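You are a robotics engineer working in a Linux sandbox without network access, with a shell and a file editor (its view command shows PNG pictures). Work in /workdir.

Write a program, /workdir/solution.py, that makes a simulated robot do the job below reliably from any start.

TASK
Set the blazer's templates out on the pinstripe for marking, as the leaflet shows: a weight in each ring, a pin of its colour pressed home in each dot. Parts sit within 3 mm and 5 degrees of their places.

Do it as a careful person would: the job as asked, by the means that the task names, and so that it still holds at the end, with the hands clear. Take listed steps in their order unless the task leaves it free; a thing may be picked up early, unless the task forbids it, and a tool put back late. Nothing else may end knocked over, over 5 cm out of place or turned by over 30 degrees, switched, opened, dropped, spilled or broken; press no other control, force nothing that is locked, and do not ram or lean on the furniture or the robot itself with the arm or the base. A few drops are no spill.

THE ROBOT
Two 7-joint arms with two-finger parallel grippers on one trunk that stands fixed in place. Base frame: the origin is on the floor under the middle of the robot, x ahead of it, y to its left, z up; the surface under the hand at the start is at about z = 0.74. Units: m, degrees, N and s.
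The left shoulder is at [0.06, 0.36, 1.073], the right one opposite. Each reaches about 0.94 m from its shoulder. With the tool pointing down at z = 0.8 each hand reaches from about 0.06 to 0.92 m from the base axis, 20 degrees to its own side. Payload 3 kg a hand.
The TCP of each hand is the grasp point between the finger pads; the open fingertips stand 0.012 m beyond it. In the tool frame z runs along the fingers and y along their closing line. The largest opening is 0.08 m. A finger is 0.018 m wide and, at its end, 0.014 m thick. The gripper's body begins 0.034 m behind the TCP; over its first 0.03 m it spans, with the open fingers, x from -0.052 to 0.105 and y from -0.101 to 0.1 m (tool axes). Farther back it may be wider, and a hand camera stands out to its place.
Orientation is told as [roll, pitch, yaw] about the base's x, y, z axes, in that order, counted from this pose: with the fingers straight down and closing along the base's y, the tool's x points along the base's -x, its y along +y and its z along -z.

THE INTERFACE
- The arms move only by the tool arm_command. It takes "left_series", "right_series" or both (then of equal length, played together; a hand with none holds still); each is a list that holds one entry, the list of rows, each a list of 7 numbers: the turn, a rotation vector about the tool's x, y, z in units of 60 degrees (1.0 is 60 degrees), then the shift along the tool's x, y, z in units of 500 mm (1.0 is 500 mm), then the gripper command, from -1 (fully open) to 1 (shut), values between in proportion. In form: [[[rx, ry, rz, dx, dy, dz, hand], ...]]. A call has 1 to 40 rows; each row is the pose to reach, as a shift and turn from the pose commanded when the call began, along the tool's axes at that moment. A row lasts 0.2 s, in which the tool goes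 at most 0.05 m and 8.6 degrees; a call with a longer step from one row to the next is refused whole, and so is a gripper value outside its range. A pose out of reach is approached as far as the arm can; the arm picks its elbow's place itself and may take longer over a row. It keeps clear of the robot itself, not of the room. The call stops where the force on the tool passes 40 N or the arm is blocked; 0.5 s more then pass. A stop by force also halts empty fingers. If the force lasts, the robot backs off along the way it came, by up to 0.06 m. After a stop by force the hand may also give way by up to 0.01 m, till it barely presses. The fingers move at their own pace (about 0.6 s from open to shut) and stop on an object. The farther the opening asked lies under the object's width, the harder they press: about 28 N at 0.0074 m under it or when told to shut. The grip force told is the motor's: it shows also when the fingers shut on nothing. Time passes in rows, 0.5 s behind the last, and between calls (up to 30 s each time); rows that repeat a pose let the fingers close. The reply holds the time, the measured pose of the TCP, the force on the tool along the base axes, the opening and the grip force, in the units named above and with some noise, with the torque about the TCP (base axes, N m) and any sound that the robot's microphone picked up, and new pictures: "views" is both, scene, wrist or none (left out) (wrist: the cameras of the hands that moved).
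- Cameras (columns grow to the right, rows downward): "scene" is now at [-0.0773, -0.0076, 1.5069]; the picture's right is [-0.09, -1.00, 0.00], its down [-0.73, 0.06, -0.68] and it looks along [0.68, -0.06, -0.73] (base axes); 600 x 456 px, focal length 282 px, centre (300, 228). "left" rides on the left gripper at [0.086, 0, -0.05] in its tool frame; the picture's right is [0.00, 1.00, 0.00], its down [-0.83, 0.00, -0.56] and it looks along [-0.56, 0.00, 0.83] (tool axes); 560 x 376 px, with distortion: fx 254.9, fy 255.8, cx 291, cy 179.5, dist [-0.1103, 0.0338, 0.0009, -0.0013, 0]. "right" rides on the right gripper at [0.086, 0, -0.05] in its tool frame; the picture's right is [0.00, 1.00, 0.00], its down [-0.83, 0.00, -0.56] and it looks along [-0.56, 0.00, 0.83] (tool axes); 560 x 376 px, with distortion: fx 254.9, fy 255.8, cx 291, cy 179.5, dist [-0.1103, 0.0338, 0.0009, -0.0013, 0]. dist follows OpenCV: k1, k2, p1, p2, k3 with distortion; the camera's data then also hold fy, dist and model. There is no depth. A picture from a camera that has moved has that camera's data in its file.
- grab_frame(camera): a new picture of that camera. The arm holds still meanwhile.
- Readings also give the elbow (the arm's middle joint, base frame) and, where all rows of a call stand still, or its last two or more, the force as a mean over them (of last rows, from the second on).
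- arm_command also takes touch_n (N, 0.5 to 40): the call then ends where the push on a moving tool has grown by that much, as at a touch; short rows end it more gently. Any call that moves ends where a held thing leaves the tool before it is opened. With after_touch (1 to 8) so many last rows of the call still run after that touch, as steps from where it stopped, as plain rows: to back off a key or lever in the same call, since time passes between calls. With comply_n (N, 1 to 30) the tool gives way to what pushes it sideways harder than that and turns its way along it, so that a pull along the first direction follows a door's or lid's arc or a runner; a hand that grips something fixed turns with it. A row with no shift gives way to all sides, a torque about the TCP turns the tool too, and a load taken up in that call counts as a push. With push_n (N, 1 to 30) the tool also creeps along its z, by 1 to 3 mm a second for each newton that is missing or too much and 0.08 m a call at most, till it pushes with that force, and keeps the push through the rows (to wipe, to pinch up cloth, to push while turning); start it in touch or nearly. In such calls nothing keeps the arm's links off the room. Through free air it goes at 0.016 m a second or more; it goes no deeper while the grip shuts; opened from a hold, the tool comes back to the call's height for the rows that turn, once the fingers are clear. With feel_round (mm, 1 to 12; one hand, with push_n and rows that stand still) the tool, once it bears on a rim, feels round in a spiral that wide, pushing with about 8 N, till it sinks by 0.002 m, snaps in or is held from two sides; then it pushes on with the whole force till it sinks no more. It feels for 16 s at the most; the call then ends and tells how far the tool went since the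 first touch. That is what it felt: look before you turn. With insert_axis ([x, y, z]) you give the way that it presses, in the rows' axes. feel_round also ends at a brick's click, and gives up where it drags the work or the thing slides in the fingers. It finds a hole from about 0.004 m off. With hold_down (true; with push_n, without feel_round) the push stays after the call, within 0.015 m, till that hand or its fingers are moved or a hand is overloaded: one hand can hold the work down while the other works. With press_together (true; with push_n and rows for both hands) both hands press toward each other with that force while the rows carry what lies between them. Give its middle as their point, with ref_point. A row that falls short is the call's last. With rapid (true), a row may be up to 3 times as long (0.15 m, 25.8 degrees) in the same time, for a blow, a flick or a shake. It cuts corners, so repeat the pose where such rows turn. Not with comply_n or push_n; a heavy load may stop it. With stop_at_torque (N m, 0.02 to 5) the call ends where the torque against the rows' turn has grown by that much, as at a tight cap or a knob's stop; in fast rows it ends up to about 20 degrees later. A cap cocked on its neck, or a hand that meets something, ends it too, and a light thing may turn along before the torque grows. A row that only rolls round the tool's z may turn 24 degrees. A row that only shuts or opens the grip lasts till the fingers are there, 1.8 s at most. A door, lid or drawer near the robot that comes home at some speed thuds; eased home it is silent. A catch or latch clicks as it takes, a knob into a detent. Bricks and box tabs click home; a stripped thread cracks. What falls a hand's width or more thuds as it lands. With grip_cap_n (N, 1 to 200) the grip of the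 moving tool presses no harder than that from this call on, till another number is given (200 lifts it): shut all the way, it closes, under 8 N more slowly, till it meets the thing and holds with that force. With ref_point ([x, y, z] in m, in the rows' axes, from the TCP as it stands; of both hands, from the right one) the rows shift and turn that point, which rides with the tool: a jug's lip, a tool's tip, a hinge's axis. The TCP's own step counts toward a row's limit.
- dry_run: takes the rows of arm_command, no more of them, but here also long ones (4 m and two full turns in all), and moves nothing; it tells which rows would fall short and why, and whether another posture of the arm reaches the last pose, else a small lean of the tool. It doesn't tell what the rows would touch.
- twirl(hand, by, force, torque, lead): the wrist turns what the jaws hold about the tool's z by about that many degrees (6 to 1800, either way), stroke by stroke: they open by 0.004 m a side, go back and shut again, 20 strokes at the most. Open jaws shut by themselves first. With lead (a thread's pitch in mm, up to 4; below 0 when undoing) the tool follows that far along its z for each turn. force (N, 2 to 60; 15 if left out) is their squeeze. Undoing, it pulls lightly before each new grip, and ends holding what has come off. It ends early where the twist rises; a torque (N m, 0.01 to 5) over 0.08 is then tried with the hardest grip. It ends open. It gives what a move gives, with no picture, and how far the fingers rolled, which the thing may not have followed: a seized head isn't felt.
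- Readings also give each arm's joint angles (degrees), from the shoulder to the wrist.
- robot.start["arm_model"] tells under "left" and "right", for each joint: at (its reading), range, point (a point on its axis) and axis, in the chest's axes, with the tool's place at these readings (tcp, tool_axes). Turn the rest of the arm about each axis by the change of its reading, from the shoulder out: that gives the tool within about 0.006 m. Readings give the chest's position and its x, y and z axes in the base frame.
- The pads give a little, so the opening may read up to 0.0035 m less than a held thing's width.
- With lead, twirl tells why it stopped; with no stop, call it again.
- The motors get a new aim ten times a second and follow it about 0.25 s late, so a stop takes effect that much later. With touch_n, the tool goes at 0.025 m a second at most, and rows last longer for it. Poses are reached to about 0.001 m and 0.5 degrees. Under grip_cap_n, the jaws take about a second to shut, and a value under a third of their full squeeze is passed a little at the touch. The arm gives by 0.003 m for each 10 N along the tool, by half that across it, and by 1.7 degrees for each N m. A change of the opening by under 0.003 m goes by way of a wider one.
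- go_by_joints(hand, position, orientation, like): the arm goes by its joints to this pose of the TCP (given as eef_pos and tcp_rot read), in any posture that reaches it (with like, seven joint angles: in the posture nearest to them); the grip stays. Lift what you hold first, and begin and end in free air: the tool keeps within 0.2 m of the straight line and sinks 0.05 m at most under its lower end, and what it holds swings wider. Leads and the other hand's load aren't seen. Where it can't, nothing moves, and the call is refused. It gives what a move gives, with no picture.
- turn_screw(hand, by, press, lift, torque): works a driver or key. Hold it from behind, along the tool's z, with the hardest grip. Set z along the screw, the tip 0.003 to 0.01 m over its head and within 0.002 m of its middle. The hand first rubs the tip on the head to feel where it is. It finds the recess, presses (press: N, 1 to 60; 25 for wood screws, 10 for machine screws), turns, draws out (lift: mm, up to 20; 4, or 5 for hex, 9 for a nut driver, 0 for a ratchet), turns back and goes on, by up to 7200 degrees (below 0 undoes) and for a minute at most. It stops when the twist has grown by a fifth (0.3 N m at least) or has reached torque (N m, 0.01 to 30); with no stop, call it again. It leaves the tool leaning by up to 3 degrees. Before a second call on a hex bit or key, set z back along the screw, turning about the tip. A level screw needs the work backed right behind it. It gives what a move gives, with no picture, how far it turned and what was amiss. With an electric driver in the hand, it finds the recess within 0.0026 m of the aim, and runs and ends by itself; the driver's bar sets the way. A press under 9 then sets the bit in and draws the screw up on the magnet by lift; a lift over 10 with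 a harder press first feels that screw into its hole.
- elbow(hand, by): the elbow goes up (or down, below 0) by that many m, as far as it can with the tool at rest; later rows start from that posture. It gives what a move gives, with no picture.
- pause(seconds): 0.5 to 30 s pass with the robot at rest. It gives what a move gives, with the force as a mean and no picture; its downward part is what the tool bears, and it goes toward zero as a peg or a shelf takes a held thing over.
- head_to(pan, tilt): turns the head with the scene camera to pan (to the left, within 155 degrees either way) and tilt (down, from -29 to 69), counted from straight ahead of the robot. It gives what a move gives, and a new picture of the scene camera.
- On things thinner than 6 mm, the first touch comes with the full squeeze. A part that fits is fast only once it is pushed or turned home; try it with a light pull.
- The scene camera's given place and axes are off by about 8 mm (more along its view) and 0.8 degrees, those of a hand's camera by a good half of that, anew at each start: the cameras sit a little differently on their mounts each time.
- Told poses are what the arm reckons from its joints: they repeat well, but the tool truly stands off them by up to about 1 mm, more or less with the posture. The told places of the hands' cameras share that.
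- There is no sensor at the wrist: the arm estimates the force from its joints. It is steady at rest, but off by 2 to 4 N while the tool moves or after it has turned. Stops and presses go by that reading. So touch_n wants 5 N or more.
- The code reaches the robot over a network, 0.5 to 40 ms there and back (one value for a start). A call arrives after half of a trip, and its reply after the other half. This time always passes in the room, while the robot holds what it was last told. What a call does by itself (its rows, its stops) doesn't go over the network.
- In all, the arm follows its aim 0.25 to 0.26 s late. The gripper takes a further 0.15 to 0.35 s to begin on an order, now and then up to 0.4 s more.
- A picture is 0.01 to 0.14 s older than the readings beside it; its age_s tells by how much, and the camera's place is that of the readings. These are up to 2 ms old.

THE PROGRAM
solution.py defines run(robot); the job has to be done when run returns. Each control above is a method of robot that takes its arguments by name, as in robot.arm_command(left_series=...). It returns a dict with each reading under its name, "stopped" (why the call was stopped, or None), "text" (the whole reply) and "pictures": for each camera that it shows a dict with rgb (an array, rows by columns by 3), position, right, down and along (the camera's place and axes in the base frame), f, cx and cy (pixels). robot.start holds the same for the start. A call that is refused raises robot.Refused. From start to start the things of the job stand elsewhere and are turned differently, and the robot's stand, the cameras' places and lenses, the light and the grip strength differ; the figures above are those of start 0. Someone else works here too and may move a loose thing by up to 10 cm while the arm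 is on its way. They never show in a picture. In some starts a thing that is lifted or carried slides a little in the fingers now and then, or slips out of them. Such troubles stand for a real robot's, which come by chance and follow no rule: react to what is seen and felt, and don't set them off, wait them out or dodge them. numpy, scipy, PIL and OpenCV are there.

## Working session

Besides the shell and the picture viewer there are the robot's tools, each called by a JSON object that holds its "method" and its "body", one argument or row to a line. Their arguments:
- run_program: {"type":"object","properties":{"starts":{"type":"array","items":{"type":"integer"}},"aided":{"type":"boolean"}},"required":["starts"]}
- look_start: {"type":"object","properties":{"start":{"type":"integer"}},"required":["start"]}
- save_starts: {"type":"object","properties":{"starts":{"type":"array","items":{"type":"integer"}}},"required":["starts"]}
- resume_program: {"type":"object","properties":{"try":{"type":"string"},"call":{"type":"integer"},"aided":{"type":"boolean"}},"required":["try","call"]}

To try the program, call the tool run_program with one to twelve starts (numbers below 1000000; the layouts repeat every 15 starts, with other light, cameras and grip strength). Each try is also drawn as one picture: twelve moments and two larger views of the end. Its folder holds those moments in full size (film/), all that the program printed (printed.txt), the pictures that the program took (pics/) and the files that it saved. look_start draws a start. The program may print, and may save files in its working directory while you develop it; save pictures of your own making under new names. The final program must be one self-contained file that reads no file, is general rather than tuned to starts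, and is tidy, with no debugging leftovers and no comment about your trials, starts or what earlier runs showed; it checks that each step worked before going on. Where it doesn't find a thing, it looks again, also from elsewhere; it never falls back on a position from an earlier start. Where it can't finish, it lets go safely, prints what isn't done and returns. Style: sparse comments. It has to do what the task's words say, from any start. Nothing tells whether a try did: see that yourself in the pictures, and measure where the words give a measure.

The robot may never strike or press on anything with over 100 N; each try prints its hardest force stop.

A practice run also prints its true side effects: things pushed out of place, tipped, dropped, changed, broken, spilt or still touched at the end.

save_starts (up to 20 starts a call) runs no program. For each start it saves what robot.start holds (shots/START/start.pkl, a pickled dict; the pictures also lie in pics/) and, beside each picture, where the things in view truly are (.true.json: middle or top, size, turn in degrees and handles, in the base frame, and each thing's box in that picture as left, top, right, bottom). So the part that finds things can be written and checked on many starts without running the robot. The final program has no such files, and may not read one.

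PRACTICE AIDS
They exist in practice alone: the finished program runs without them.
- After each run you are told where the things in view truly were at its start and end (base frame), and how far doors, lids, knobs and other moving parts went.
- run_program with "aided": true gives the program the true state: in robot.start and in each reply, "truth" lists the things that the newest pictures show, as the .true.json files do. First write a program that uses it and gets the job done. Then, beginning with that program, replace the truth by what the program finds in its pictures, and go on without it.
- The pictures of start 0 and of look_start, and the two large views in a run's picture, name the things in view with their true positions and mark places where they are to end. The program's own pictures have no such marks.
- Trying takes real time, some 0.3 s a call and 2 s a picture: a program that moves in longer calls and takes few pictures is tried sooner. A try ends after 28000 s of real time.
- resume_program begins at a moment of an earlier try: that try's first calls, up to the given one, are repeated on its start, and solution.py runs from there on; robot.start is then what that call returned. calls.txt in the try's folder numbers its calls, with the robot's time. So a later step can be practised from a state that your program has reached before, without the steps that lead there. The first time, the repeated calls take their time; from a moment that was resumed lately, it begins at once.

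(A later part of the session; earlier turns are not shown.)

```bash
cd /workdir && cat src/p1.py src/p2.py src/p3.py
```

```text
"""Lays the blazer's templates on the pinstripe, then pins them and weights them."""
from copy import copy
from dataclasses import dataclass, replace
from functools import cached_property
from itertools import islice, product

import cv2
import numpy as np
from scipy import ndimage
from scipy.spatial.transform import Rotation

UP = np.array([0.0, 0.0, 1.0])
DOWNWARD = np.diag([-1.0, 1.0, -1.0])
ROUGH_TABLE = 0.74
FINGERTIP = 0.012


class Setback(Exception):
    """A step did not work; it may be tried again."""


# ---------------------------------------------------------------- geometry

def frame(position=(0, 0, 0), axes=None):
    pose = np.eye(4)
    pose[:3, 3] = position
    if axes is not None:
        pose[:3, :3] = axes
    return pose


def turn(vector):
    return cv2.Rodrigues(np.array(vector, float))[0]


def turn_of(axes):
    return Rotation.from_matrix(axes).as_rotvec()


def euler(roll=0.0, pitch=0.0, yaw=0.0):
    x, y, z = np.diag(np.radians([roll, pitch, yaw]))
    return turn(z) @ turn(y) @ turn(x)


def tool_axes(yaw=0.0, pitch=0.0, roll=0.0):
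    return euler(roll, pitch, yaw) @ DOWNWARD


def apply(pose, points):
    return np.asarray(points) @ pose[:3, :3].T + pose[:3, 3]


def apply_each(poses, points):
    return points @ np.swapaxes(poses[:, :3, :3], 1, 2) + poses[:, None, :3, 3]


def inverse(pose):
    return frame(-pose[:3, 3] @ pose[:3, :3], pose[:3, :3].T)


def shifted(pose, by):
    return frame(by) @ pose


def length(vectors):
    return np.linalg.norm(vectors, axis=-1)


def unit(vectors):
    return vectors / np.maximum(length(vectors), 1e-12)[..., None]


def swing(start, end):
    """The shortest rotation vector from one direction to another."""
    normal = np.cross(start, end)
    return unit(normal) * np.arctan2(length(normal), start @ end)


def tilt(pose):
    return np.degrees(np.arccos(np.clip(pose[2, 2], -1, 1)))


def heading(vector):
    return np.degrees(np.arctan2(vector[1], vector[0]))


def wrap(degrees):
    return (degrees + 180) % 360 - 180


def at_height(points, z):
    points = np.asarray(points, float)
    return np.concatenate([points[..., :2], np.full(points.shape[:-1] + (1,), z)], -1)


def circle(count):
    angles = np.arange(count) * 2 * np.pi / count
    return np.c_[np.cos(angles), np.sin(angles)]


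def grid(*ticks):
    return np.stack(np.meshgrid(*ticks, indexing='ij'), -1)


def rows_between(start, end, step):
    change = inverse(start) @ end
    return max(length(change[:3, 3]) / step, np.degrees(length(turn_of(change[:3, :3]))) / 8)


def eased(rows):
    """The shares of a way that its rows reach, with a short row at each end."""
    pace = np.r_[0.4, np.ones(int(np.ceil(rows))), 0.4] if rows > 1 else np.ones(1)
    return np.cumsum(pace) / pace.sum()


def segment(start, end, step=0.04):
    """Tool poses along a straight line."""
    shift, spin = end[:3, 3] - start[:3, 3], turn_of(end[:3, :3] @ start[:3, :3].T)
    return [frame(start[:3, 3] + shift * part, turn(spin * part) @ start[:3, :3])
            for part in eased(rows_between(start, end, step))]


# ---------------------------------------------------------------- arms

class Chain:
    """An arm's kinematics, to foresee the postures that a path leads through."""

    def __init__(self, model, chest, side):
        self.side = side
        self.zero = np.radians(model['at'])
        self.low, self.high = np.radians(model['range']).T
        self.points = apply(chest, model['point'])
        self.axes = unit(np.array(model['axis']) @ chest[:3, :3].T)
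        axes = Rotation.from_matrix(np.transpose(model['tool_axes'])).as_matrix()
        self.tool = chest @ frame(model['tcp'], axes)

    def forward(self, joints):
        axes, shift = np.eye(3), np.zeros(3)
        points, directions = np.empty((7, 3)), np.empty((7, 3))
        for i, angle in enumerate(joints - self.zero):
            points[i], directions[i] = axes @ self.points[i] + shift, axes @ self.axes[i]
            axes = axes @ turn(self.axes[i] * angle)
            shift = points[i] - axes @ self.points[i]
        return frame(shift, axes) @ self.tool, points, directions

    def slack(self, joints):
        """Degrees left to the nearest joint stop or to a stretched elbow."""
        return np.degrees(min((joints - self.low).min(), (self.high - joints).min(), joints[3] - np.radians(36)))

    def miss(self, joints, pose):
        """The tool's way to the pose, and how each joint moves the tool."""
        now, points, directions = self.forward(joints)
        error = np.r_[pose[:3, 3] - now[:3, 3], cv2.Rodrigues(pose[:3, :3] @ now[:3, :3].T)[0][:, 0]]
        return error, np.hstack([np.cross(directions, now[:3, 3] - points), directions]).T

    def follow(self, joints, poses):
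        """The postures that rows of these poses lead through, or None where the arm can't keep to them."""
        least, postures = min(3.0, self.slack(joints) - 2), [joints]
        for pose in poses:
            for _ in range(8):
                error, jacobian = self.miss(joints, pose)
                if length(error) < 3e-4:
                    break
                joints = joints + jacobian.T @ np.linalg.solve(jacobian @ jacobian.T + 1e-6 * np.eye(6), error)
            else:
                return None
            if self.slack(joints) < least or abs(joints - postures[-1]).max() > 0.4:
                return None
            postures.append(joints)
        return postures

    def posture(self, pose, slack=6):
        """The joint angles that reach the pose with the elbow up, or None."""
        if not self.may_reach(pose):
            return None
        wrist = pose[:3, 3] - 0.207 * pose[:3, 2] - self.points[0]
        joints = np.radians([-self.side * heading(wrist), 30, 0, 105, 0, 45, -45])
        now, _, directions = self.forward(joints)
        joints[6] += turn_of(turn(swing(pose[:3, 2], now[:3, 2])) @ pose[:3, :3] @ now[:3, :3].T) @ directions[6]
        ease = np.array([1, 1, 0.05, 1, 0.3, 1, 1])
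        for _ in range(25):
            error, jacobian = self.miss(joints, pose)
            step = -0.7 * joints * [0, 0, 1, 0, 1, 0, 0]
            step += ease * (jacobian.T @ np.linalg.solve(jacobian * ease @ jacobian.T + 1e-6 * np.eye(6),
                                                         error - jacobian @ step))
            if length(error) < 3e-4 and length(step) < 0.01:
                return joints if self.slack(joints) > slack else None
            joints = joints + step / max(1, 2 * abs(step).max())
        return None

    def legs(self, start, end, leeway, depth=3):
        """Postures to pass through so that the tool keeps near the straight line."""
        first, middle, last = (self.forward(joints)[0] for joints in np.linspace(start, end, 3))
        bow = (middle - (first + last) / 2)[:3, 3]
        between = self.posture(shifted(middle, -bow)) if depth and max(length(bow), -6 * bow[2]) > leeway else None
        if between is None:
            return [end]
        return self.legs(start, between, leeway, depth - 1) + self.legs(between, end, leeway, depth - 1)

    def stretches(self, postures, step):
        """The way through the postures in short stretches, each with one posture a row."""
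        dense = np.vstack([np.linspace(*pair, 9) for pair in zip(postures, postures[1:])])
        poses = [self.forward(joints)[0] for joints in dense]
        rows = np.cumsum([0] + [rows_between(*pair, step) for pair in zip(poses, poses[1:])])
        ends = np.linspace(0, rows[-1], 2 + int(np.ptp(dense, axis=0).max() / 1.2))
        for first, last in zip(ends, ends[1:]):
            yield np.transpose([np.interp(first + (last - first) * eased(last - first), rows, joint) for joint in dense.T])

    def may_reach(self, pose):
        behind = pose[:3, 3] - 0.207 * pose[:3, 2] - self.points[0]
        along = behind @ pose[:3, 2]
        return np.hypot(along, length(behind - along * pose[:3, 2]) - 0.088) < 0.715

    def balls(self, joints):
        """Centres of balls of LINK_RADIUS that cover the elbow, forearm and wrist, then the hand."""
        tool, points, directions = self.forward(joints)
        elbow, wrist, bulge = points[3], points[4], -self.side * 0.075 * directions[5]
        return np.array([elbow + 0.065 * directions[3], elbow - 0.065 * directions[3],
                         wrist + self.side * 0.36 * directions[4], wrist + self.side * 0.24 * directions[4],
                         wrist + self.side * 0.12 * directions[4] + 0.7 * bulge, wrist + bulge, wrist,
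                         *apply(tool, [(0, 0, -0.24), (0, 0, -0.16), (0, 0.06, -0.07), (0, -0.06, -0.07),
                                       (0.06, 0, -0.05), (0, 0, -0.035)])])


LINK_RADIUS, LINK_BALLS, ARMS_APART = 0.062, 8, 0.135


class Arm:
    """One arm with its camera. Poses are the told ones plus an offset that makes both arms agree."""

    def __init__(self, robot, name):
        self.robot, self.name, self.reading = robot, name, robot.start
        self.side = 1 if name == 'left' else -1
        self.chain = Chain(robot.start['arm_model'][name], frame(robot.start['chest position']), self.side)
        self.offset = np.zeros(3)
        self.aim = self.pose
        self.width = self.opening
        picture = robot.start['pictures'][name]
        axes = Rotation.from_matrix(np.c_[picture['right'], picture['down'], picture['along']]).as_matrix()
        self.mount = inverse(self.pose) @ frame(picture['position'], axes)
        self.gain = np.ones(3, np.float32)
        self.home = frame([0.43, self.side * 0.36, 1.0], tool_axes())
        self.held, self.hold, self.feels_hold = None, None, True

    @property
    def pose(self):
        roll, pitch, yaw = self.reading[self.name + '_tcp_rot']
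        return frame(self.reading[self.name + '_eef_pos'] + self.offset, tool_axes(yaw, pitch, roll))

    @property
    def joints(self):
        return np.radians(self.reading[self.name + '_joint angles'])

    @property
    def opening(self):
        return self.reading[self.name + '_opening']

    @property
    def shut_on_nothing(self):
        return self.feels_hold and self.opening < 0.007

    @property
    def at_home(self):
        return np.allclose(self.aim, self.home, atol=0.015)

    @property
    def load(self):
        return apply(self.hold, self.held.body) if self.held else None

    @property
    def force(self):
        return np.array(self.reading[self.name + '_contact_force'])

    def play(self, poses, rest=0, **options):
        """Runs through the poses; returns why the arm stopped early, or None."""
        poses = list(poses) + [poses[-1]] * rest
        grip = float(np.clip(1 - self.width / 0.04, -1, 1))
        for first in range(0, len(poses), 40):
            part = poses[first:first + 40]
            steps = [inverse(self.aim) @ pose for pose in part]
            rows = [np.r_[np.degrees(turn_of(s[:3, :3])) / 60, s[:3, 3] / 0.5, grip].tolist() for s in steps]
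            try:
                self.reading = self.robot.arm_command(**{self.name + '_series': [rows]}, **options)
            except self.robot.Refused as refusal:
                raise Setback(f'a move was refused: {refusal}') from refusal
            trouble = self.reading['stopped']
            if not trouble and 'out of reach' in self.reading['text']:
                miss = inverse(part[-1]) @ self.pose
                if length(miss[:3, 3]) > 0.003 or length(turn_of(miss[:3, :3])) > 0.02:
                    trouble = 'out of reach'
            if trouble:
                self.aim = self.pose
                return trouble
            self.aim = part[-1]
            jlog('R', self, self.aim, self.joints)  #DBG
        return None

    def line(self, pose, step=0.04, rest=0, **options):
        return self.play(segment(self.aim, pose, step), rest, **options)

    def nudge(self, by, step=0.01, rest=0, **options):
        return self.line(shifted(self.aim, by), step, rest, **options)

    def grip(self, width, force=200):
        self.width = width
        return self.play([self.aim], grip_cap_n=force)

    def insist(self, trouble):
        if trouble:
            raise Setback(f'the {self.name} arm was stopped: {trouble}')

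    def by_joints(self, posture):
        """Tells whether the robot took the move."""
        pose = self.chain.forward(posture)[0]
        try:
            self.reading = self.robot.go_by_joints(
                hand=self.name, position=(pose[:3, 3] - self.offset).tolist(), like=np.degrees(posture).tolist(),
                orientation=Rotation.from_matrix(pose[:3, :3] @ DOWNWARD).as_euler('xyz', degrees=True).tolist())
        except self.robot.Refused:
            dbg('   >> REFUSED', self.name, pose[:3, 3], np.degrees(self.joints).round(), np.degrees(posture).round())  #DBG
            return False
        self.aim = self.pose if self.reading['stopped'] else pose
        jlog('J', self, pose, posture)  #DBG
        self.insist(self.reading['stopped'])
        return True

    def travel(self, postures):
        """Goes through free air by way of the postures. A load is carried slowly, by rows."""
        while postures and not self.held and self.by_joints(postures[0]):
            postures = postures[1:]
        if postures:
            for stretch in self.chain.stretches([self.joints, *postures], 0.018 if isinstance(self.held, Pin) else 0.028):
                self.insist(self.play([self.chain.forward(joints)[0] for joints in stretch]))
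                if abs(self.joints - stretch[-1]).max() > 0.12:
                    self.by_joints(stretch[-1])

    def swing_to(self, pose):
        posture = self.chain.posture(pose)
        if posture is None:
            raise Setback(f'a pose is beyond the {self.name} arm')
        self.travel([posture])

    def look(self):
        self.play([self.aim], views='wrist')
        pictures = self.reading['pictures']
        if self.name not in pictures:
            pictures = self.robot.grab_frame(camera=self.name)['pictures']
        return View(self, pictures[self.name])


# ---------------------------------------------------------------- pictures

def finger_sections(width):
    """Corners of each finger's cross sections, from the tip to the root, in the tool frame."""
    levels = [(FINGERTIP, 0.009, 0.0, 0.014), (-0.008, 0.009, 0.0, 0.016),
              (-0.024, 0.0105, 0.012, 0.030), (-0.036, 0.0105, 0.012, 0.031)]
    return np.array([[[(sx * half, side * (width / 2 + y), z) for sx, y in ((-1, a), (1, a), (1, b), (-1, b))]
                      for z, half, a, b in levels] for side in (-1, 1)])


def ramp(values, low, high):
    return np.clip((values - low) / (high - low), 0, 1)


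def blur(image, sigma):
    return cv2.GaussianBlur(image, (0, 0), sigma)


def sample(image, pixels):
    flat = np.moveaxis(pixels[..., ::-1], -1, 0).reshape(2, -1)
    return ndimage.map_coordinates(image, flat, order=1).reshape(pixels.shape[:-1])


class View:
    """A picture from a hand's camera. Its colours are scaled so that the cloth is grey."""
< truncated lines 376-577 >
...s + [*at, z], normals, np.cross(UP, normals)])


def silhouette(eye, bottom, top, flanks):
    """Points, normals and tangents on a turned body's outline; each section is a height and a radius."""
    parts = []
    for (z, radius), way in ((bottom, -1), (top, 1)):
        ring = rim(radius, z, 28)
        side_shows = ((eye - ring[0]) * ring[1]).sum(1) > 0
        ring = ring[:, side_shows != (way * (eye[2] - z) > 0)]
        ring[1] = unit(ring[1] + way * UP)
        parts.append(ring)
    for z, radius in flanks:
        if length(eye[:2]) > max(0.35 * abs(eye[2] - z), 1.5 * radius):
            graze = np.degrees(np.arccos(radius / length(eye[:2])))
            parts += [rim(radius, z, 1) @ euler(yaw=heading(eye) + side * graze).T for side in (-1, 1)]
    return np.concatenate(parts, 1)


class Thing:
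    size, way_out = 0.25, UP
    tumbling = [0.01, 0.01, 0.01, 0.2, 0.2, 0]

    def __init__(self, pose):
        self.pose = pose

    @property
    def position(self):
        return self.pose[:3, 3]

    middle = position

    @property
    def standing(self):
        return tilt(self.pose) < 45

    @property
    def tilted(self):
        """Whether it does not simply lie flat."""
        return tilt(self.pose) > 2

    def distance(self, points):
        return self.local_distance(apply(inverse(self.pose), points))

    def shows_in(self, view, obstacles):
        """Whether the thing's colour is where its face should be, as far as that is in sight."""
        colour, points = self.face(view)
        pixels = view.project(points)
        shown = in_sight(points, view.camera[:3, 3], obstacles) & (sample(view.open, pixels) > 0.99)
        return sample(colour.astype(np.float32), pixels)[shown].sum() >= 0.8 * shown.sum()


class Board(Thing):
    def local_distance(self, points):
        folded = np.concatenate([abs(points[..., :2]), points[..., 2:]], -1)
        return np.minimum(block(points, BOARD_HALF, -1, 0),
                          block(folded, (0.009, 0.008), -1, 0.004 - BOARD_HEIGHT, (0.219, 0.08)))


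class Peg(Thing):
    size = PEG_HEIGHT

    def local_distance(self, points):
        return post(points, 0.0023, 0, PEG_HEIGHT)


class Rack(Thing):
    size, half, height = 0.11, np.array([0.1, 0.016]), 0.02

    def local_distance(self, points):
        return block(points, self.half, -1, 0)


class Leaflet(Thing):
    """A card that stands like a tent; its origin is the middle of its front foot."""
    size, half_width, depth = 0.36, 0.21, 0.193

    def local_distance(self, points):
        x, y, z = np.moveaxis(points, -1, 0)
        roof = (abs(y - self.depth / 2) - self.depth / 2) * 0.942 + z * 0.335
        return slab(np.maximum(roof, z - 0.267), x, -self.half_width, self.half_width) - 0.004


class Template(Thing):
    """Its origin is under the knob."""
    size = 0.125
    sliding, in_hand = [0.02, 0.02, 0.0003, 0.004, 0.004, 0.2], [0.005, 0.005, 0.003, 0.05, 0.05, 0.1]
    tumbling = [0.02, 0.02, 0.02, 0.2, 0.2, 0.2]

    def __init__(self, name, pose):
        super().__init__(pose)
        self.name, self.label, self.pattern = name, f'{name} template', PATTERNS[name]
        self.body = at_height(np.vstack([self.pattern.outline, self.pattern.sides(0, 0.01)[0]]), 0)

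    @property
    def dots(self):
        return apply(self.pose, at_height(self.pattern.dots, SHEET))

    def lies_under(self, other):
        local = apply(inverse(self.pose) @ other.pose, other.body)
        return (local[beyond(self.pattern.outline, local) < 0, 2] - 0.001).sum() > 0

    def local_distance(self, points):
        return np.minimum(slab(beyond(self.pattern.outline, points), points[..., 2], 0, SHEET),
                          post(points, KNOB_RADIUS, 0, KNOB_TOP))

    def face(self, view):
        return view.card > 0.15, apply(self.pose, at_height(self.pattern.sides(-0.002, 0.005)[0], SHEET))

    def marks(self, view, eye):
        points, normals = self.pattern.sides(0, 0.005)
        points, normals = at_height(points, SHEET), at_height(normals, 0)
        facing = (unit(eye - points) * normals).sum(1) > 0.15
        sides = np.array([points - SEAM * normals * facing[:, None], normals, np.cross(UP, normals)])
        yield view.yellow, 'edge', 0.03, sides[:, ~facing]
        yield view.dark, 'line', 0.008, sides[:, facing]
        yield view.dark, 'line', 0.02, rim(RING_RADIUS, SHEET, 40, self.pattern.ring)
        for dot in self.pattern.dots:
            yield -view.yellow, 'edge', 0.03, rim(DOT_RADIUS, SHEET, 20, dot)


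class Weight(Thing):
    """Its origin is the middle of its underside."""
    name, label, size = 'weight', 'weight', 0.04
    sliding, in_hand = [0.02, 0.02, 0, 0, 0, 0], [0.00025, 0.00025, 0.003, 0.01, 0.01, 0]
    centre, knob = 0.008 * UP, rim(KNOB_RADIUS - 0.001, WEIGHT_TOP - 0.001, 12)[0]
    body = np.vstack([rim(WEIGHT_RADIUS, z, 16)[0] for z in (0, DISC)] + [knob])

    def local_distance(self, points):
        return np.minimum(post(points, WEIGHT_RADIUS, 0, DISC), post(points, KNOB_RADIUS, 0, WEIGHT_TOP))

    def face(self, view):
        return view.black, apply(self.pose, np.vstack([rim(radius, DISC, 16)[0] for radius in (0.012, 0.018)]))

    def marks(self, view, eye):
        bottom, *flanks, top = [(z, WEIGHT_RADIUS) for z in np.linspace(0.0005, DISC - 0.0005, 4)]
        edge = silhouette(eye, bottom, top, flanks)
        rays = edge[0, :, None] + unit(eye - edge[0])[:, None] * np.linspace(0.005, 0.04, 12)[:, None]
        yield view.dark_bulk, 'edge', 0.025, edge[:, post(rays, 0.01, DISC, WEIGHT_TOP).min(1) > 0.001]


class Pin(Thing):
    """Its origin is where the needle leaves the head; z runs up the head, and x is up while it lies."""
    size, sure = 0.03, False
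    in_hand = [0.001, 0.001, 0.001, 0.015, 0.015, 0]
    body = np.vstack([rim(PIN_RADIUS, z, 8)[0] for z in (0, HEAD)] + [-NEEDLE * UP])

    def __init__(self, colour, pose):
        super().__init__(pose)
        self.name, self.label = colour, f'{colour} pin'

    @property
    def middle(self):
        return apply(self.pose, HEAD / 2 * UP)

    @property
    def upright(self):
        """Standing on its needle or on its head."""
        return abs(tilt(self.pose) - 90) > 45

    tilted = upright

    @property
    def way_out(self):
        return self.pose[:3, 2] if self.standing else UP

    @property
    def sliding(self):
        return [0.01, 0.01, 0, 0, 0, 0] if self.upright else [0.0003, 0.02, 0.02, 0.5, 0.02, 0]

    def local_distance(self, points):
        return np.minimum(post(points, PIN_RADIUS, 0, HEAD), post(points, 0.001, -NEEDLE, 0))

    def face(self, view):
        axis = apply(self.pose, np.outer(np.linspace(0.002, HEAD - 0.002, 10), UP))
        return getattr(view, self.name) > 0.1, axis + PIN_RADIUS * unit(view.camera[:3, 3] - axis)

    def marks(self, view, eye):
        yield getattr(view, self.name), 'edge', 0.04, silhouette(
            eye, (0.0002, 0.0066), (HEAD - 0.0004, 0.0059), [(z, 0.0055) for z in np.linspace(0.006, 0.018, 6)])


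# ---------------------------------------------------------------- fitting shapes to pictures

def trace(view, image, points, normals, reach, kind, least, tangents=None, slide=0):
    """Seeks a bright 'line', or an 'edge' that is bright on the inner side, across each point.

    Returns which points are in sight, at which it was found, the pixels found and the search directions.
    """
    pixels = view.project(points)
    across = unit(view.project(points + 1e-4 * normals) - pixels)
    if tangents is not None:
        square = unit(view.project(points + 1e-4 * tangents) - pixels)[:, ::-1] * [1, -1]
        across = square * np.sign((square * across).sum(1))[:, None]
    pixels = pixels + slide
    steps = np.arange(-reach - 4, reach + 4.01, 0.5)
    spots = pixels[:, None] + across[:, None] * steps[:, None]
    order, sigma = (2, 2.6) if kind == 'line' else (1, 1.6)
    response = -ndimage.gaussian_filter1d(sample(image, spots), sigma, order=order, mode='nearest') * sigma ** order
    free = ndimage.minimum_filter1d(sample(view.open, spots), 7) > 0.99
    response *= free
    best = (response * (1 - 0.35 * (steps / reach) ** 2))[:, 8:-8].argmax(1) + 8
    before, peak, after = (response[np.arange(len(best)), best + k] for k in (-1, 0, 1))
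    fraction = (before - after) / (2 * np.minimum(before - 2 * peak + after, -1e-9))
    in_sight = free[:, len(steps) // 2]
    found = in_sight & (peak > least) & (abs(fraction) < 1.5)
    return in_sight, found, pixels + across * (steps[best] + 0.5 * np.clip(fraction, -2, 2))[:, None], across


def minimise(misses, guess, spread, scale, rounds=3):
    """Robust least squares on pixel misses, with a prior that the unknowns lie within spread of zero."""
    free = np.nonzero(spread)[0]
    guess = np.array(guess, float)
    for _ in range(rounds):
        now = misses(guess)
        slopes = np.array([(misses(guess + 1e-6 * step) - now) / 1e-6 for step in np.eye(len(guess))[free]])
        weighted = slopes / (scale ** 2 + now ** 2)
        prior = 1 / np.asarray(spread)[free] ** 2
        guess[free] -= np.linalg.solve(weighted @ slopes.T + np.diag(prior), weighted @ now + prior * guess[free])
    return guess


def varied(pose, change):
    return pose @ frame(change[:3], turn(change[3:6]))


def best_slide(image, pixels, search):
    """The shift that lays the pixels on the brightest part of the image."""
    ticks = np.arange(-search, search + 1, 2)
    slides = grid(ticks, ticks).reshape(-1, 2)
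    return slides[sample(image, pixels + slides[:, None]).sum(1).argmax()]


def match(image, ground, points, weights, yaws):
    """The best score and level pose for weighted points laid on a plan; ground holds the plan's places."""
    cell = ground[1, 0, 0] - ground[0, 0, 0]
    best = (0.0, None)
    for yaw in yaws:
        cells = np.round(points[:, :2] @ euler(yaw=yaw)[:2, :2].T / cell).astype(int)
        half = abs(cells).max(0)
        kernel = np.zeros(2 * half + 1, np.float32)
        np.add.at(kernel, tuple((cells + half).T), weights / len(points))
        score = cv2.filter2D(image.astype(np.float32), -1, kernel, borderType=cv2.BORDER_CONSTANT)
        if score.max() > best[0]:
            best = (score.max(), frame(ground.reshape(-1, 3)[score.argmax()], euler(yaw=yaw)))
    return best


def plan_of(middle, half, cell):
    return at_height(grid(*(np.arange(-h, h, cell) for h in half)), 0) + middle


def find_board(view):
    """The board's rough pose from its drawn outlines, or None."""
    ground = plan_of([0.62, 0, ROUGH_TABLE + BOARD_HEIGHT], (0.38, 0.6), 0.002)
    lines = blur(sample(view.lines, view.project(ground)), 1.2)
    score, pose = match(lines - blur(lines, 5), ground, drawn_outlines()[0], 1, np.arange(0, 360, 2))
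    dbg('board', score)  #DBG
    return pose if score > 0.002 else None


def calibrate(arm, views, board):
    """Fits the camera's mount and the board's pose to the drawn outlines; gives the pose and the share that fits."""
    points, normals = drawn_outlines()
    mount, change = arm.mount, np.zeros(12)
    spread = [0.02, 0.02, 0.01, 0, 0, 0.05] + [0.005, 0.005, 0.008] + [0.008] * 3
    for search, reach in ((30, 5), (8, 5), (0, 4), (0, 2), (0, 2)):
        pose, traces = varied(board, change), []
        placed, across = apply(pose, points), normals @ pose[:3, :3].T
        for view in views:
            slide = best_slide(blur(view.lines, 2), view.project(placed), search)
            traces.append(trace(view, view.ink, placed, across, reach, 'line', 0.012, np.cross(UP, across), slide))

        def misses(guess):
            placed, camera = apply(varied(board, guess), points), varied(mount, guess[6:])
            return np.concatenate([((view.project(placed[ok], view.tool @ camera) - pixels[ok]) * way[ok]).sum(1)
                                   for view, (_, ok, pixels, way) in zip(views, traces)])

        change = minimise(misses, change, spread, reach / 4)
        arm.mount = varied(mount, change[6:])
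    share = (abs(misses(change)) < 1).sum() / max(sum(t[0].sum() for t in traces), 150)
    dbg('cal', arm.name, change[6:9] * 1e3, np.degrees(change[9:]), varied(board, change)[:3, 3] * 1e3, 'share %.2f res %.2f' % (share, 1.48 * np.median(abs(misses(change)))))  #DBG
    return varied(board, change), share


def in_sight(points, eye, obstacles):
    """Whether nothing stands between each point and the eye."""
    rays = points[:, None] + unit(eye - points)[:, None] * np.array([4, 8, 13, 19, 26, 36, 50, 75, 110])[:, None] / 1000
    clear = np.ones(len(points), bool)
    for obstacle in obstacles:
        if (length(points - obstacle.position) < obstacle.size + 0.06).any():
            clear &= obstacle.distance(rays).min(1) > 0.0007
    return clear


def against_dot(points, eye, colour, obstacles):
    """Whether a dot of that colour lies behind each point."""
    behind = np.zeros(len(points), bool)
    for sheet in obstacles:
        if isinstance(sheet, Template) and sheet.pattern.colour == colour:
            for dot in sheet.dots:
                ground = eye + (points - eye) * (dot[2] - eye[2]) / np.minimum(points[:, 2:] - eye[2], -1e-6)
                behind |= length(ground - dot) < DOT_RADIUS + 0.0015
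    return behind


def fit(thing, views, obstacles=(), spread=None, reaches=(5, 3, 2)):
    """Moves the thing's pose onto its marks in the pictures; gives the share of them that fit."""
    start, change = thing.pose, np.zeros(6)
    obstacles = [other for other in obstacles if other is not thing] + [thing] * isinstance(thing, Template)
    for reach in reaches:
        traces, shown, most = [], 0, 0
        for view in views:
            eye = view.camera[:3, 3]
            for image, kind, least, (local, normals, tangents) in thing.marks(view, apply(inverse(thing.pose), eye)):
                points, axes = apply(thing.pose, local), thing.pose[:3, :3]
                seen, found, pixels, way = trace(view, image, points, normals @ axes.T, reach, kind, least,
                                                 tangents @ axes.T)
                clear = in_sight(points, eye, obstacles) & ~against_dot(points, eye, thing.name, obstacles)
                shown, most = shown + (seen & clear).sum(), max(most, len(local))
                traces.append((view, local[found & clear], pixels[found & clear], way[found & clear]))
        if sum(len(local) for _, local, _, _ in traces) < 6:
            return 0.0

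        def misses(guess):
            pose = varied(start, guess)
            return np.concatenate([((view.project(apply(pose, local)) - pixels) * way).sum(1)
                                   for view, local, pixels, way in traces])

        change = minimise(misses, change, spread or thing.sliding, reach / 3)
        thing.pose = varied(start, change)
    thing.traces, thing.res = traces, misses(change)  #DBG
    return (abs(misses(change)) < 1.2).sum() / max(shown, 0.45 * most)
```

```bash
cd /workdir && sed -n 245,371p src/p2.py; sed -n 1,90p src/p3.py
```

```text
def sample(image, pixels):
    flat = np.moveaxis(pixels[..., ::-1], -1, 0).reshape(2, -1)
    return ndimage.map_coordinates(image, flat, order=1).reshape(pixels.shape[:-1])


class View:
    """A picture from a hand's camera. Its colours are scaled so that the cloth is grey."""

    def __init__(self, arm, picture):
        self.arm, self.opening = arm, arm.opening
        self.told = shifted(arm.pose, -arm.offset)
        self.raw = picture['rgb']
        self.focal = np.array([picture['f'], picture.get('fy', picture['f'])])
        self.centre = np.array([picture['cx'], picture['cy']]) - 0.5
        self.distortion = np.array(picture.get('dist', np.zeros(5)), float)
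        keep(self, picture)  #DBG

    @property
    def tool(self):
        return shifted(self.told, self.arm.offset)

    @property
    def camera(self):
        return self.tool @ self.arm.mount

    def project(self, points, camera=None):
        local = apply(inverse(self.camera if camera is None else camera), points)
        depth = np.maximum(local[..., 2], 1e-3)
        x, y = np.clip(local[..., 0] / depth, -3, 3), np.clip(local[..., 1] / depth, -3, 3)
        k1, k2, p1, p2, k3 = self.distortion
        r = x * x + y * y
        radial = 1 + r * (k1 + r * (k2 + r * k3))
        return np.stack([x * radial + 2 * p1 * x * y + p2 * (r + 2 * x * x),
                         y * radial + 2 * p2 * x * y + p1 * (r + 2 * y * y)], -1) * self.focal + self.centre

    def on_level(self, pixel, z):
        """Where the ray through a pixel meets the height z."""
        seen = ((np.asarray(pixel, float) - self.centre) / self.focal).reshape(1, 1, 2)
        camera = self.camera
        ray = camera[:3, :3] @ np.r_[cv2.undistortPoints(seen, np.eye(3), self.distortion).ravel(), 1]
        return camera[:3, 3] + ray * (z - camera[2, 3]) / min(ray[2], -1e-3)

    def paint(self, image, points, value, margin=0):
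        hull = cv2.convexHull(np.round(self.project(points.reshape(-1, 3))).astype(np.int32))
        cv2.fillConvexPoly(image, hull, value)
        if margin:
            cv2.polylines(image, [hull], True, value, 2 * margin)

    @cached_property
    def open(self):
        """1 where the hand is not in the way."""
        mask = np.zeros(self.raw.shape[:2], np.float32)
        mask[3:-22, 3:-3] = 1
        for finger, level in product(finger_sections(self.opening), range(3)):
            self.paint(mask, apply(self.tool, finger[level:level + 2]), 0, 4)
        return mask

    @cached_property
    def smooth(self):
        return np.moveaxis(blur(self.raw.astype(np.float32), 0.7), -1, 0).copy()

    @property
    def rgb(self):
        return self.smooth * self.arm.gain[:, None, None] + 4

    @cached_property
    def ink(self):
        red, _, blue = self.rgb
        return (blue - red) / blur(blue, 3)

    @cached_property
    def lines(self):
        """Thin blue lines on a pale ground."""
        red, green, _ = self.rgb
        pale = (blur(red, 2) > 0.93 * blur(green, 2)) & (red < 1.35 * green)
        return np.clip(self.ink - blur(self.ink, 2), 0, 0.03) * cv2.erode(pale * self.open, np.ones((5, 5)))

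    @cached_property
    def red(self):
        red, green, blue = self.rgb
        return np.maximum(np.minimum(red - green, red - 2 * green + blue), 0) / blur(red, 2.5)

    @cached_property
    def blue(self):
        red, green, blue = self.rgb
        return np.maximum(np.minimum(blue - green, 2 * (blue - green) - (green - red)), 0) / blur(blue, 2.5)

    @cached_property
    def card(self):
        red, green, blue = self.rgb
        return np.maximum(np.minimum(red, green) - blue, 0) / blur(green, 2.5)

    @cached_property
    def yellow(self):
        _, green, blue = self.rgb
        return (green - blue) / blur(green, 10)

    @cached_property
    def dark(self):
        red, green, _ = self.rgb
        light = green + 2 * np.maximum(green - red, 0)
        return -light / blur(light, 10)

    @cached_property
    def dark_bulk(self):
        """Darkness without the thin printed lines."""
        return cv2.morphologyEx(self.dark, cv2.MORPH_OPEN, cv2.getStructuringElement(cv2.MORPH_ELLIPSE, (7, 7)))

    @cached_property
    def printed(self):
        """The thin printed lines alone."""
        return blur(ramp(self.dark - self.dark_bulk, 0.03, 0.2), 1.8) * self.open

    @cached_property
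    def table(self):
        red, green, blue = (blur(plane, 0.8) for plane in self.rgb)
        return (red < 0.915 * green) * (abs(blue / green - 1) < 0.12) * self.open

    @cached_property
    def black(self):
        red, green, blue = (blur(plane, 1.2) for plane in self.rgb)
        neutral = (abs(red / green - 1.04) < 0.115) & (abs(blue / green - 1.08) < 0.2)
        return neutral * (green < 0.55 * np.percentile(green, 97)) * self.open


# ---------------------------------------------------------------- the kit

def outward(polygon):
    """Outward normals of a clockwise polygon's sides."""
    return unit(np.roll(polygon, -1, 0) - polygon)[:, ::-1] * [-1, 1]


def grown(polygon, by):
    after = outward(polygon)
    before = np.roll(after, 1, 0)
    return polygon + by * (before + after) / (1 + (before * after).sum(1))[:, None]


def beyond(polygon, points):
    """About how far the points lie outside a nearly convex polygon."""
    normals = outward(polygon)
    return (points[..., :2] @ normals.T - (polygon * normals).sum(1)).max(-1)


class Pattern:
    """A template as the leaflet lays it: mm from the board's middle, x to the right, y to the back."""

    def __init__(self, outline, knob, ring, dots, colour, holes, rounded=()):
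        self.place = np.array(knob) / 1000
        self.outline, self.ring, self.dots, self.holes = (
            np.array(part) / 1000 - self.place for part in (outline, ring, dots, holes))
        self.colour, self.rounded = colour, rounded

    def sides(self, offset, step):
        """Points and normals along the straight parts of the outline."""
        polygon = grown(self.outline, offset)
        points, normals = [], []
        for i, normal in enumerate(outward(polygon)):
            j = (i + 1) % len(polygon)
            skip = [0.023 + offset if k in self.rounded else 0.005 for k in (i, j)]
            for along in np.arange(skip[0], length(polygon[j] - polygon[i]) - skip[1], step):
                points.append(polygon[i] + unit(polygon[j] - polygon[i]) * along)
                normals.append(normal)
        return np.array(points), np.array(normals)


PATTERNS = {
    'flap': Pattern([(41.6, 86.5), (191.6, 86.5), (191.6, 18.5), (41.6, 18.5)],
                    (108.6, 52.5), (151.6, 49.5), [(70.6, 42.45)], 'blue', [(52.6, 74.5), (182.6, 74.5)], (2, 3)),
    'collar': Pattern([(-187.9, 92.4), (-83.0, 86.4), (21.9, 92.4), (-3.0, 12.4), (-187.9, 24.4)],
                      (-85.0, 54.3), (-37.0, 51.4), [(-134.95, 56.3)], 'red', [(-175.9, 58.4), (-1.0, 60.4)]),
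    'lapel': Pattern([(-18.2, -55.7), (166.7, -9.7), (196.8, -35.7), (196.8, -91.7), (-18.2, -91.7)],
                     (99.8, -59.7), (147.8, -51.7), [(23.8, -69.75), (62.75, -65.75)], 'red',
                     [(-7.2, -75.7), (185.8, -77.7)]),
    'cuff': Pattern([(-190.0, -15.7), (-54.0, -15.7), (-30.0, -39.7), (-30.0, -87.7), (-190.0, -87.7)],
                    (-106.0, -51.7), (-149.0, -47.7), [(-64.05, -47.75)], 'blue', [(-180.0, -73.7), (-40.0, -73.7)]),
}
BOARD_HALF, BOARD_HEIGHT, PEG_HEIGHT = np.array([0.21, 0.11]), 0.018, 0.012
SHEET, KNOB_TOP, KNOB_RADIUS, RING_RADIUS, DOT_RADIUS = 0.003, 0.021, 0.0075, 0.024, 0.0105
SEAM = 0.004  # from a template's edge to its dashed line
HEAD, NEEDLE, PIN_RADIUS = 0.024, 0.014, 0.006
DISC, WEIGHT_TOP, WEIGHT_RADIUS = 0.012, 0.03, 0.021


def drawn_outlines():
    parts = [(pattern.place, *pattern.sides(0.0015, 0.005)) for pattern in PATTERNS.values()]
    return (at_height(np.vstack([place + points for place, points, _ in parts]), 0),
            at_height(np.vstack([normals for _, _, normals in parts]), 0))


def slab(flat, z, low, high):
    """Distance to a prism, given the distance to its plan."""
    upright = np.maximum(low - z, z - high)
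    return np.hypot(np.maximum(flat, 0), np.maximum(upright, 0)) + np.minimum(np.maximum(flat, upright), 0)


def post(points, radius, low, high, at=(0, 0)):
    return slab(np.hypot(points[..., 0] - at[0], points[..., 1] - at[1]) - radius, points[..., 2], low, high)


def block(points, half, low, high, at=(0, 0)):
    flat = slab(abs(points[..., 0] - at[0]) - half[0], points[..., 1] - at[1], -half[1], half[1])
    return slab(flat, points[..., 2], low, high)


def rim(radius, z, count, at=(0, 0)):
    """Points, normals and tangents round a level circle."""
    normals = at_height(circle(count), 0)
    return np.array([normals * radius + [*at, z], normals, np.cross(UP, normals)])


def silhouette(eye, bottom, top, flanks):
    """Points, normals and tangents on a turned body's outline; each section is a height and a radius."""
    parts = []
    for (z, radius), way in ((bottom, -1), (top, 1)):
```

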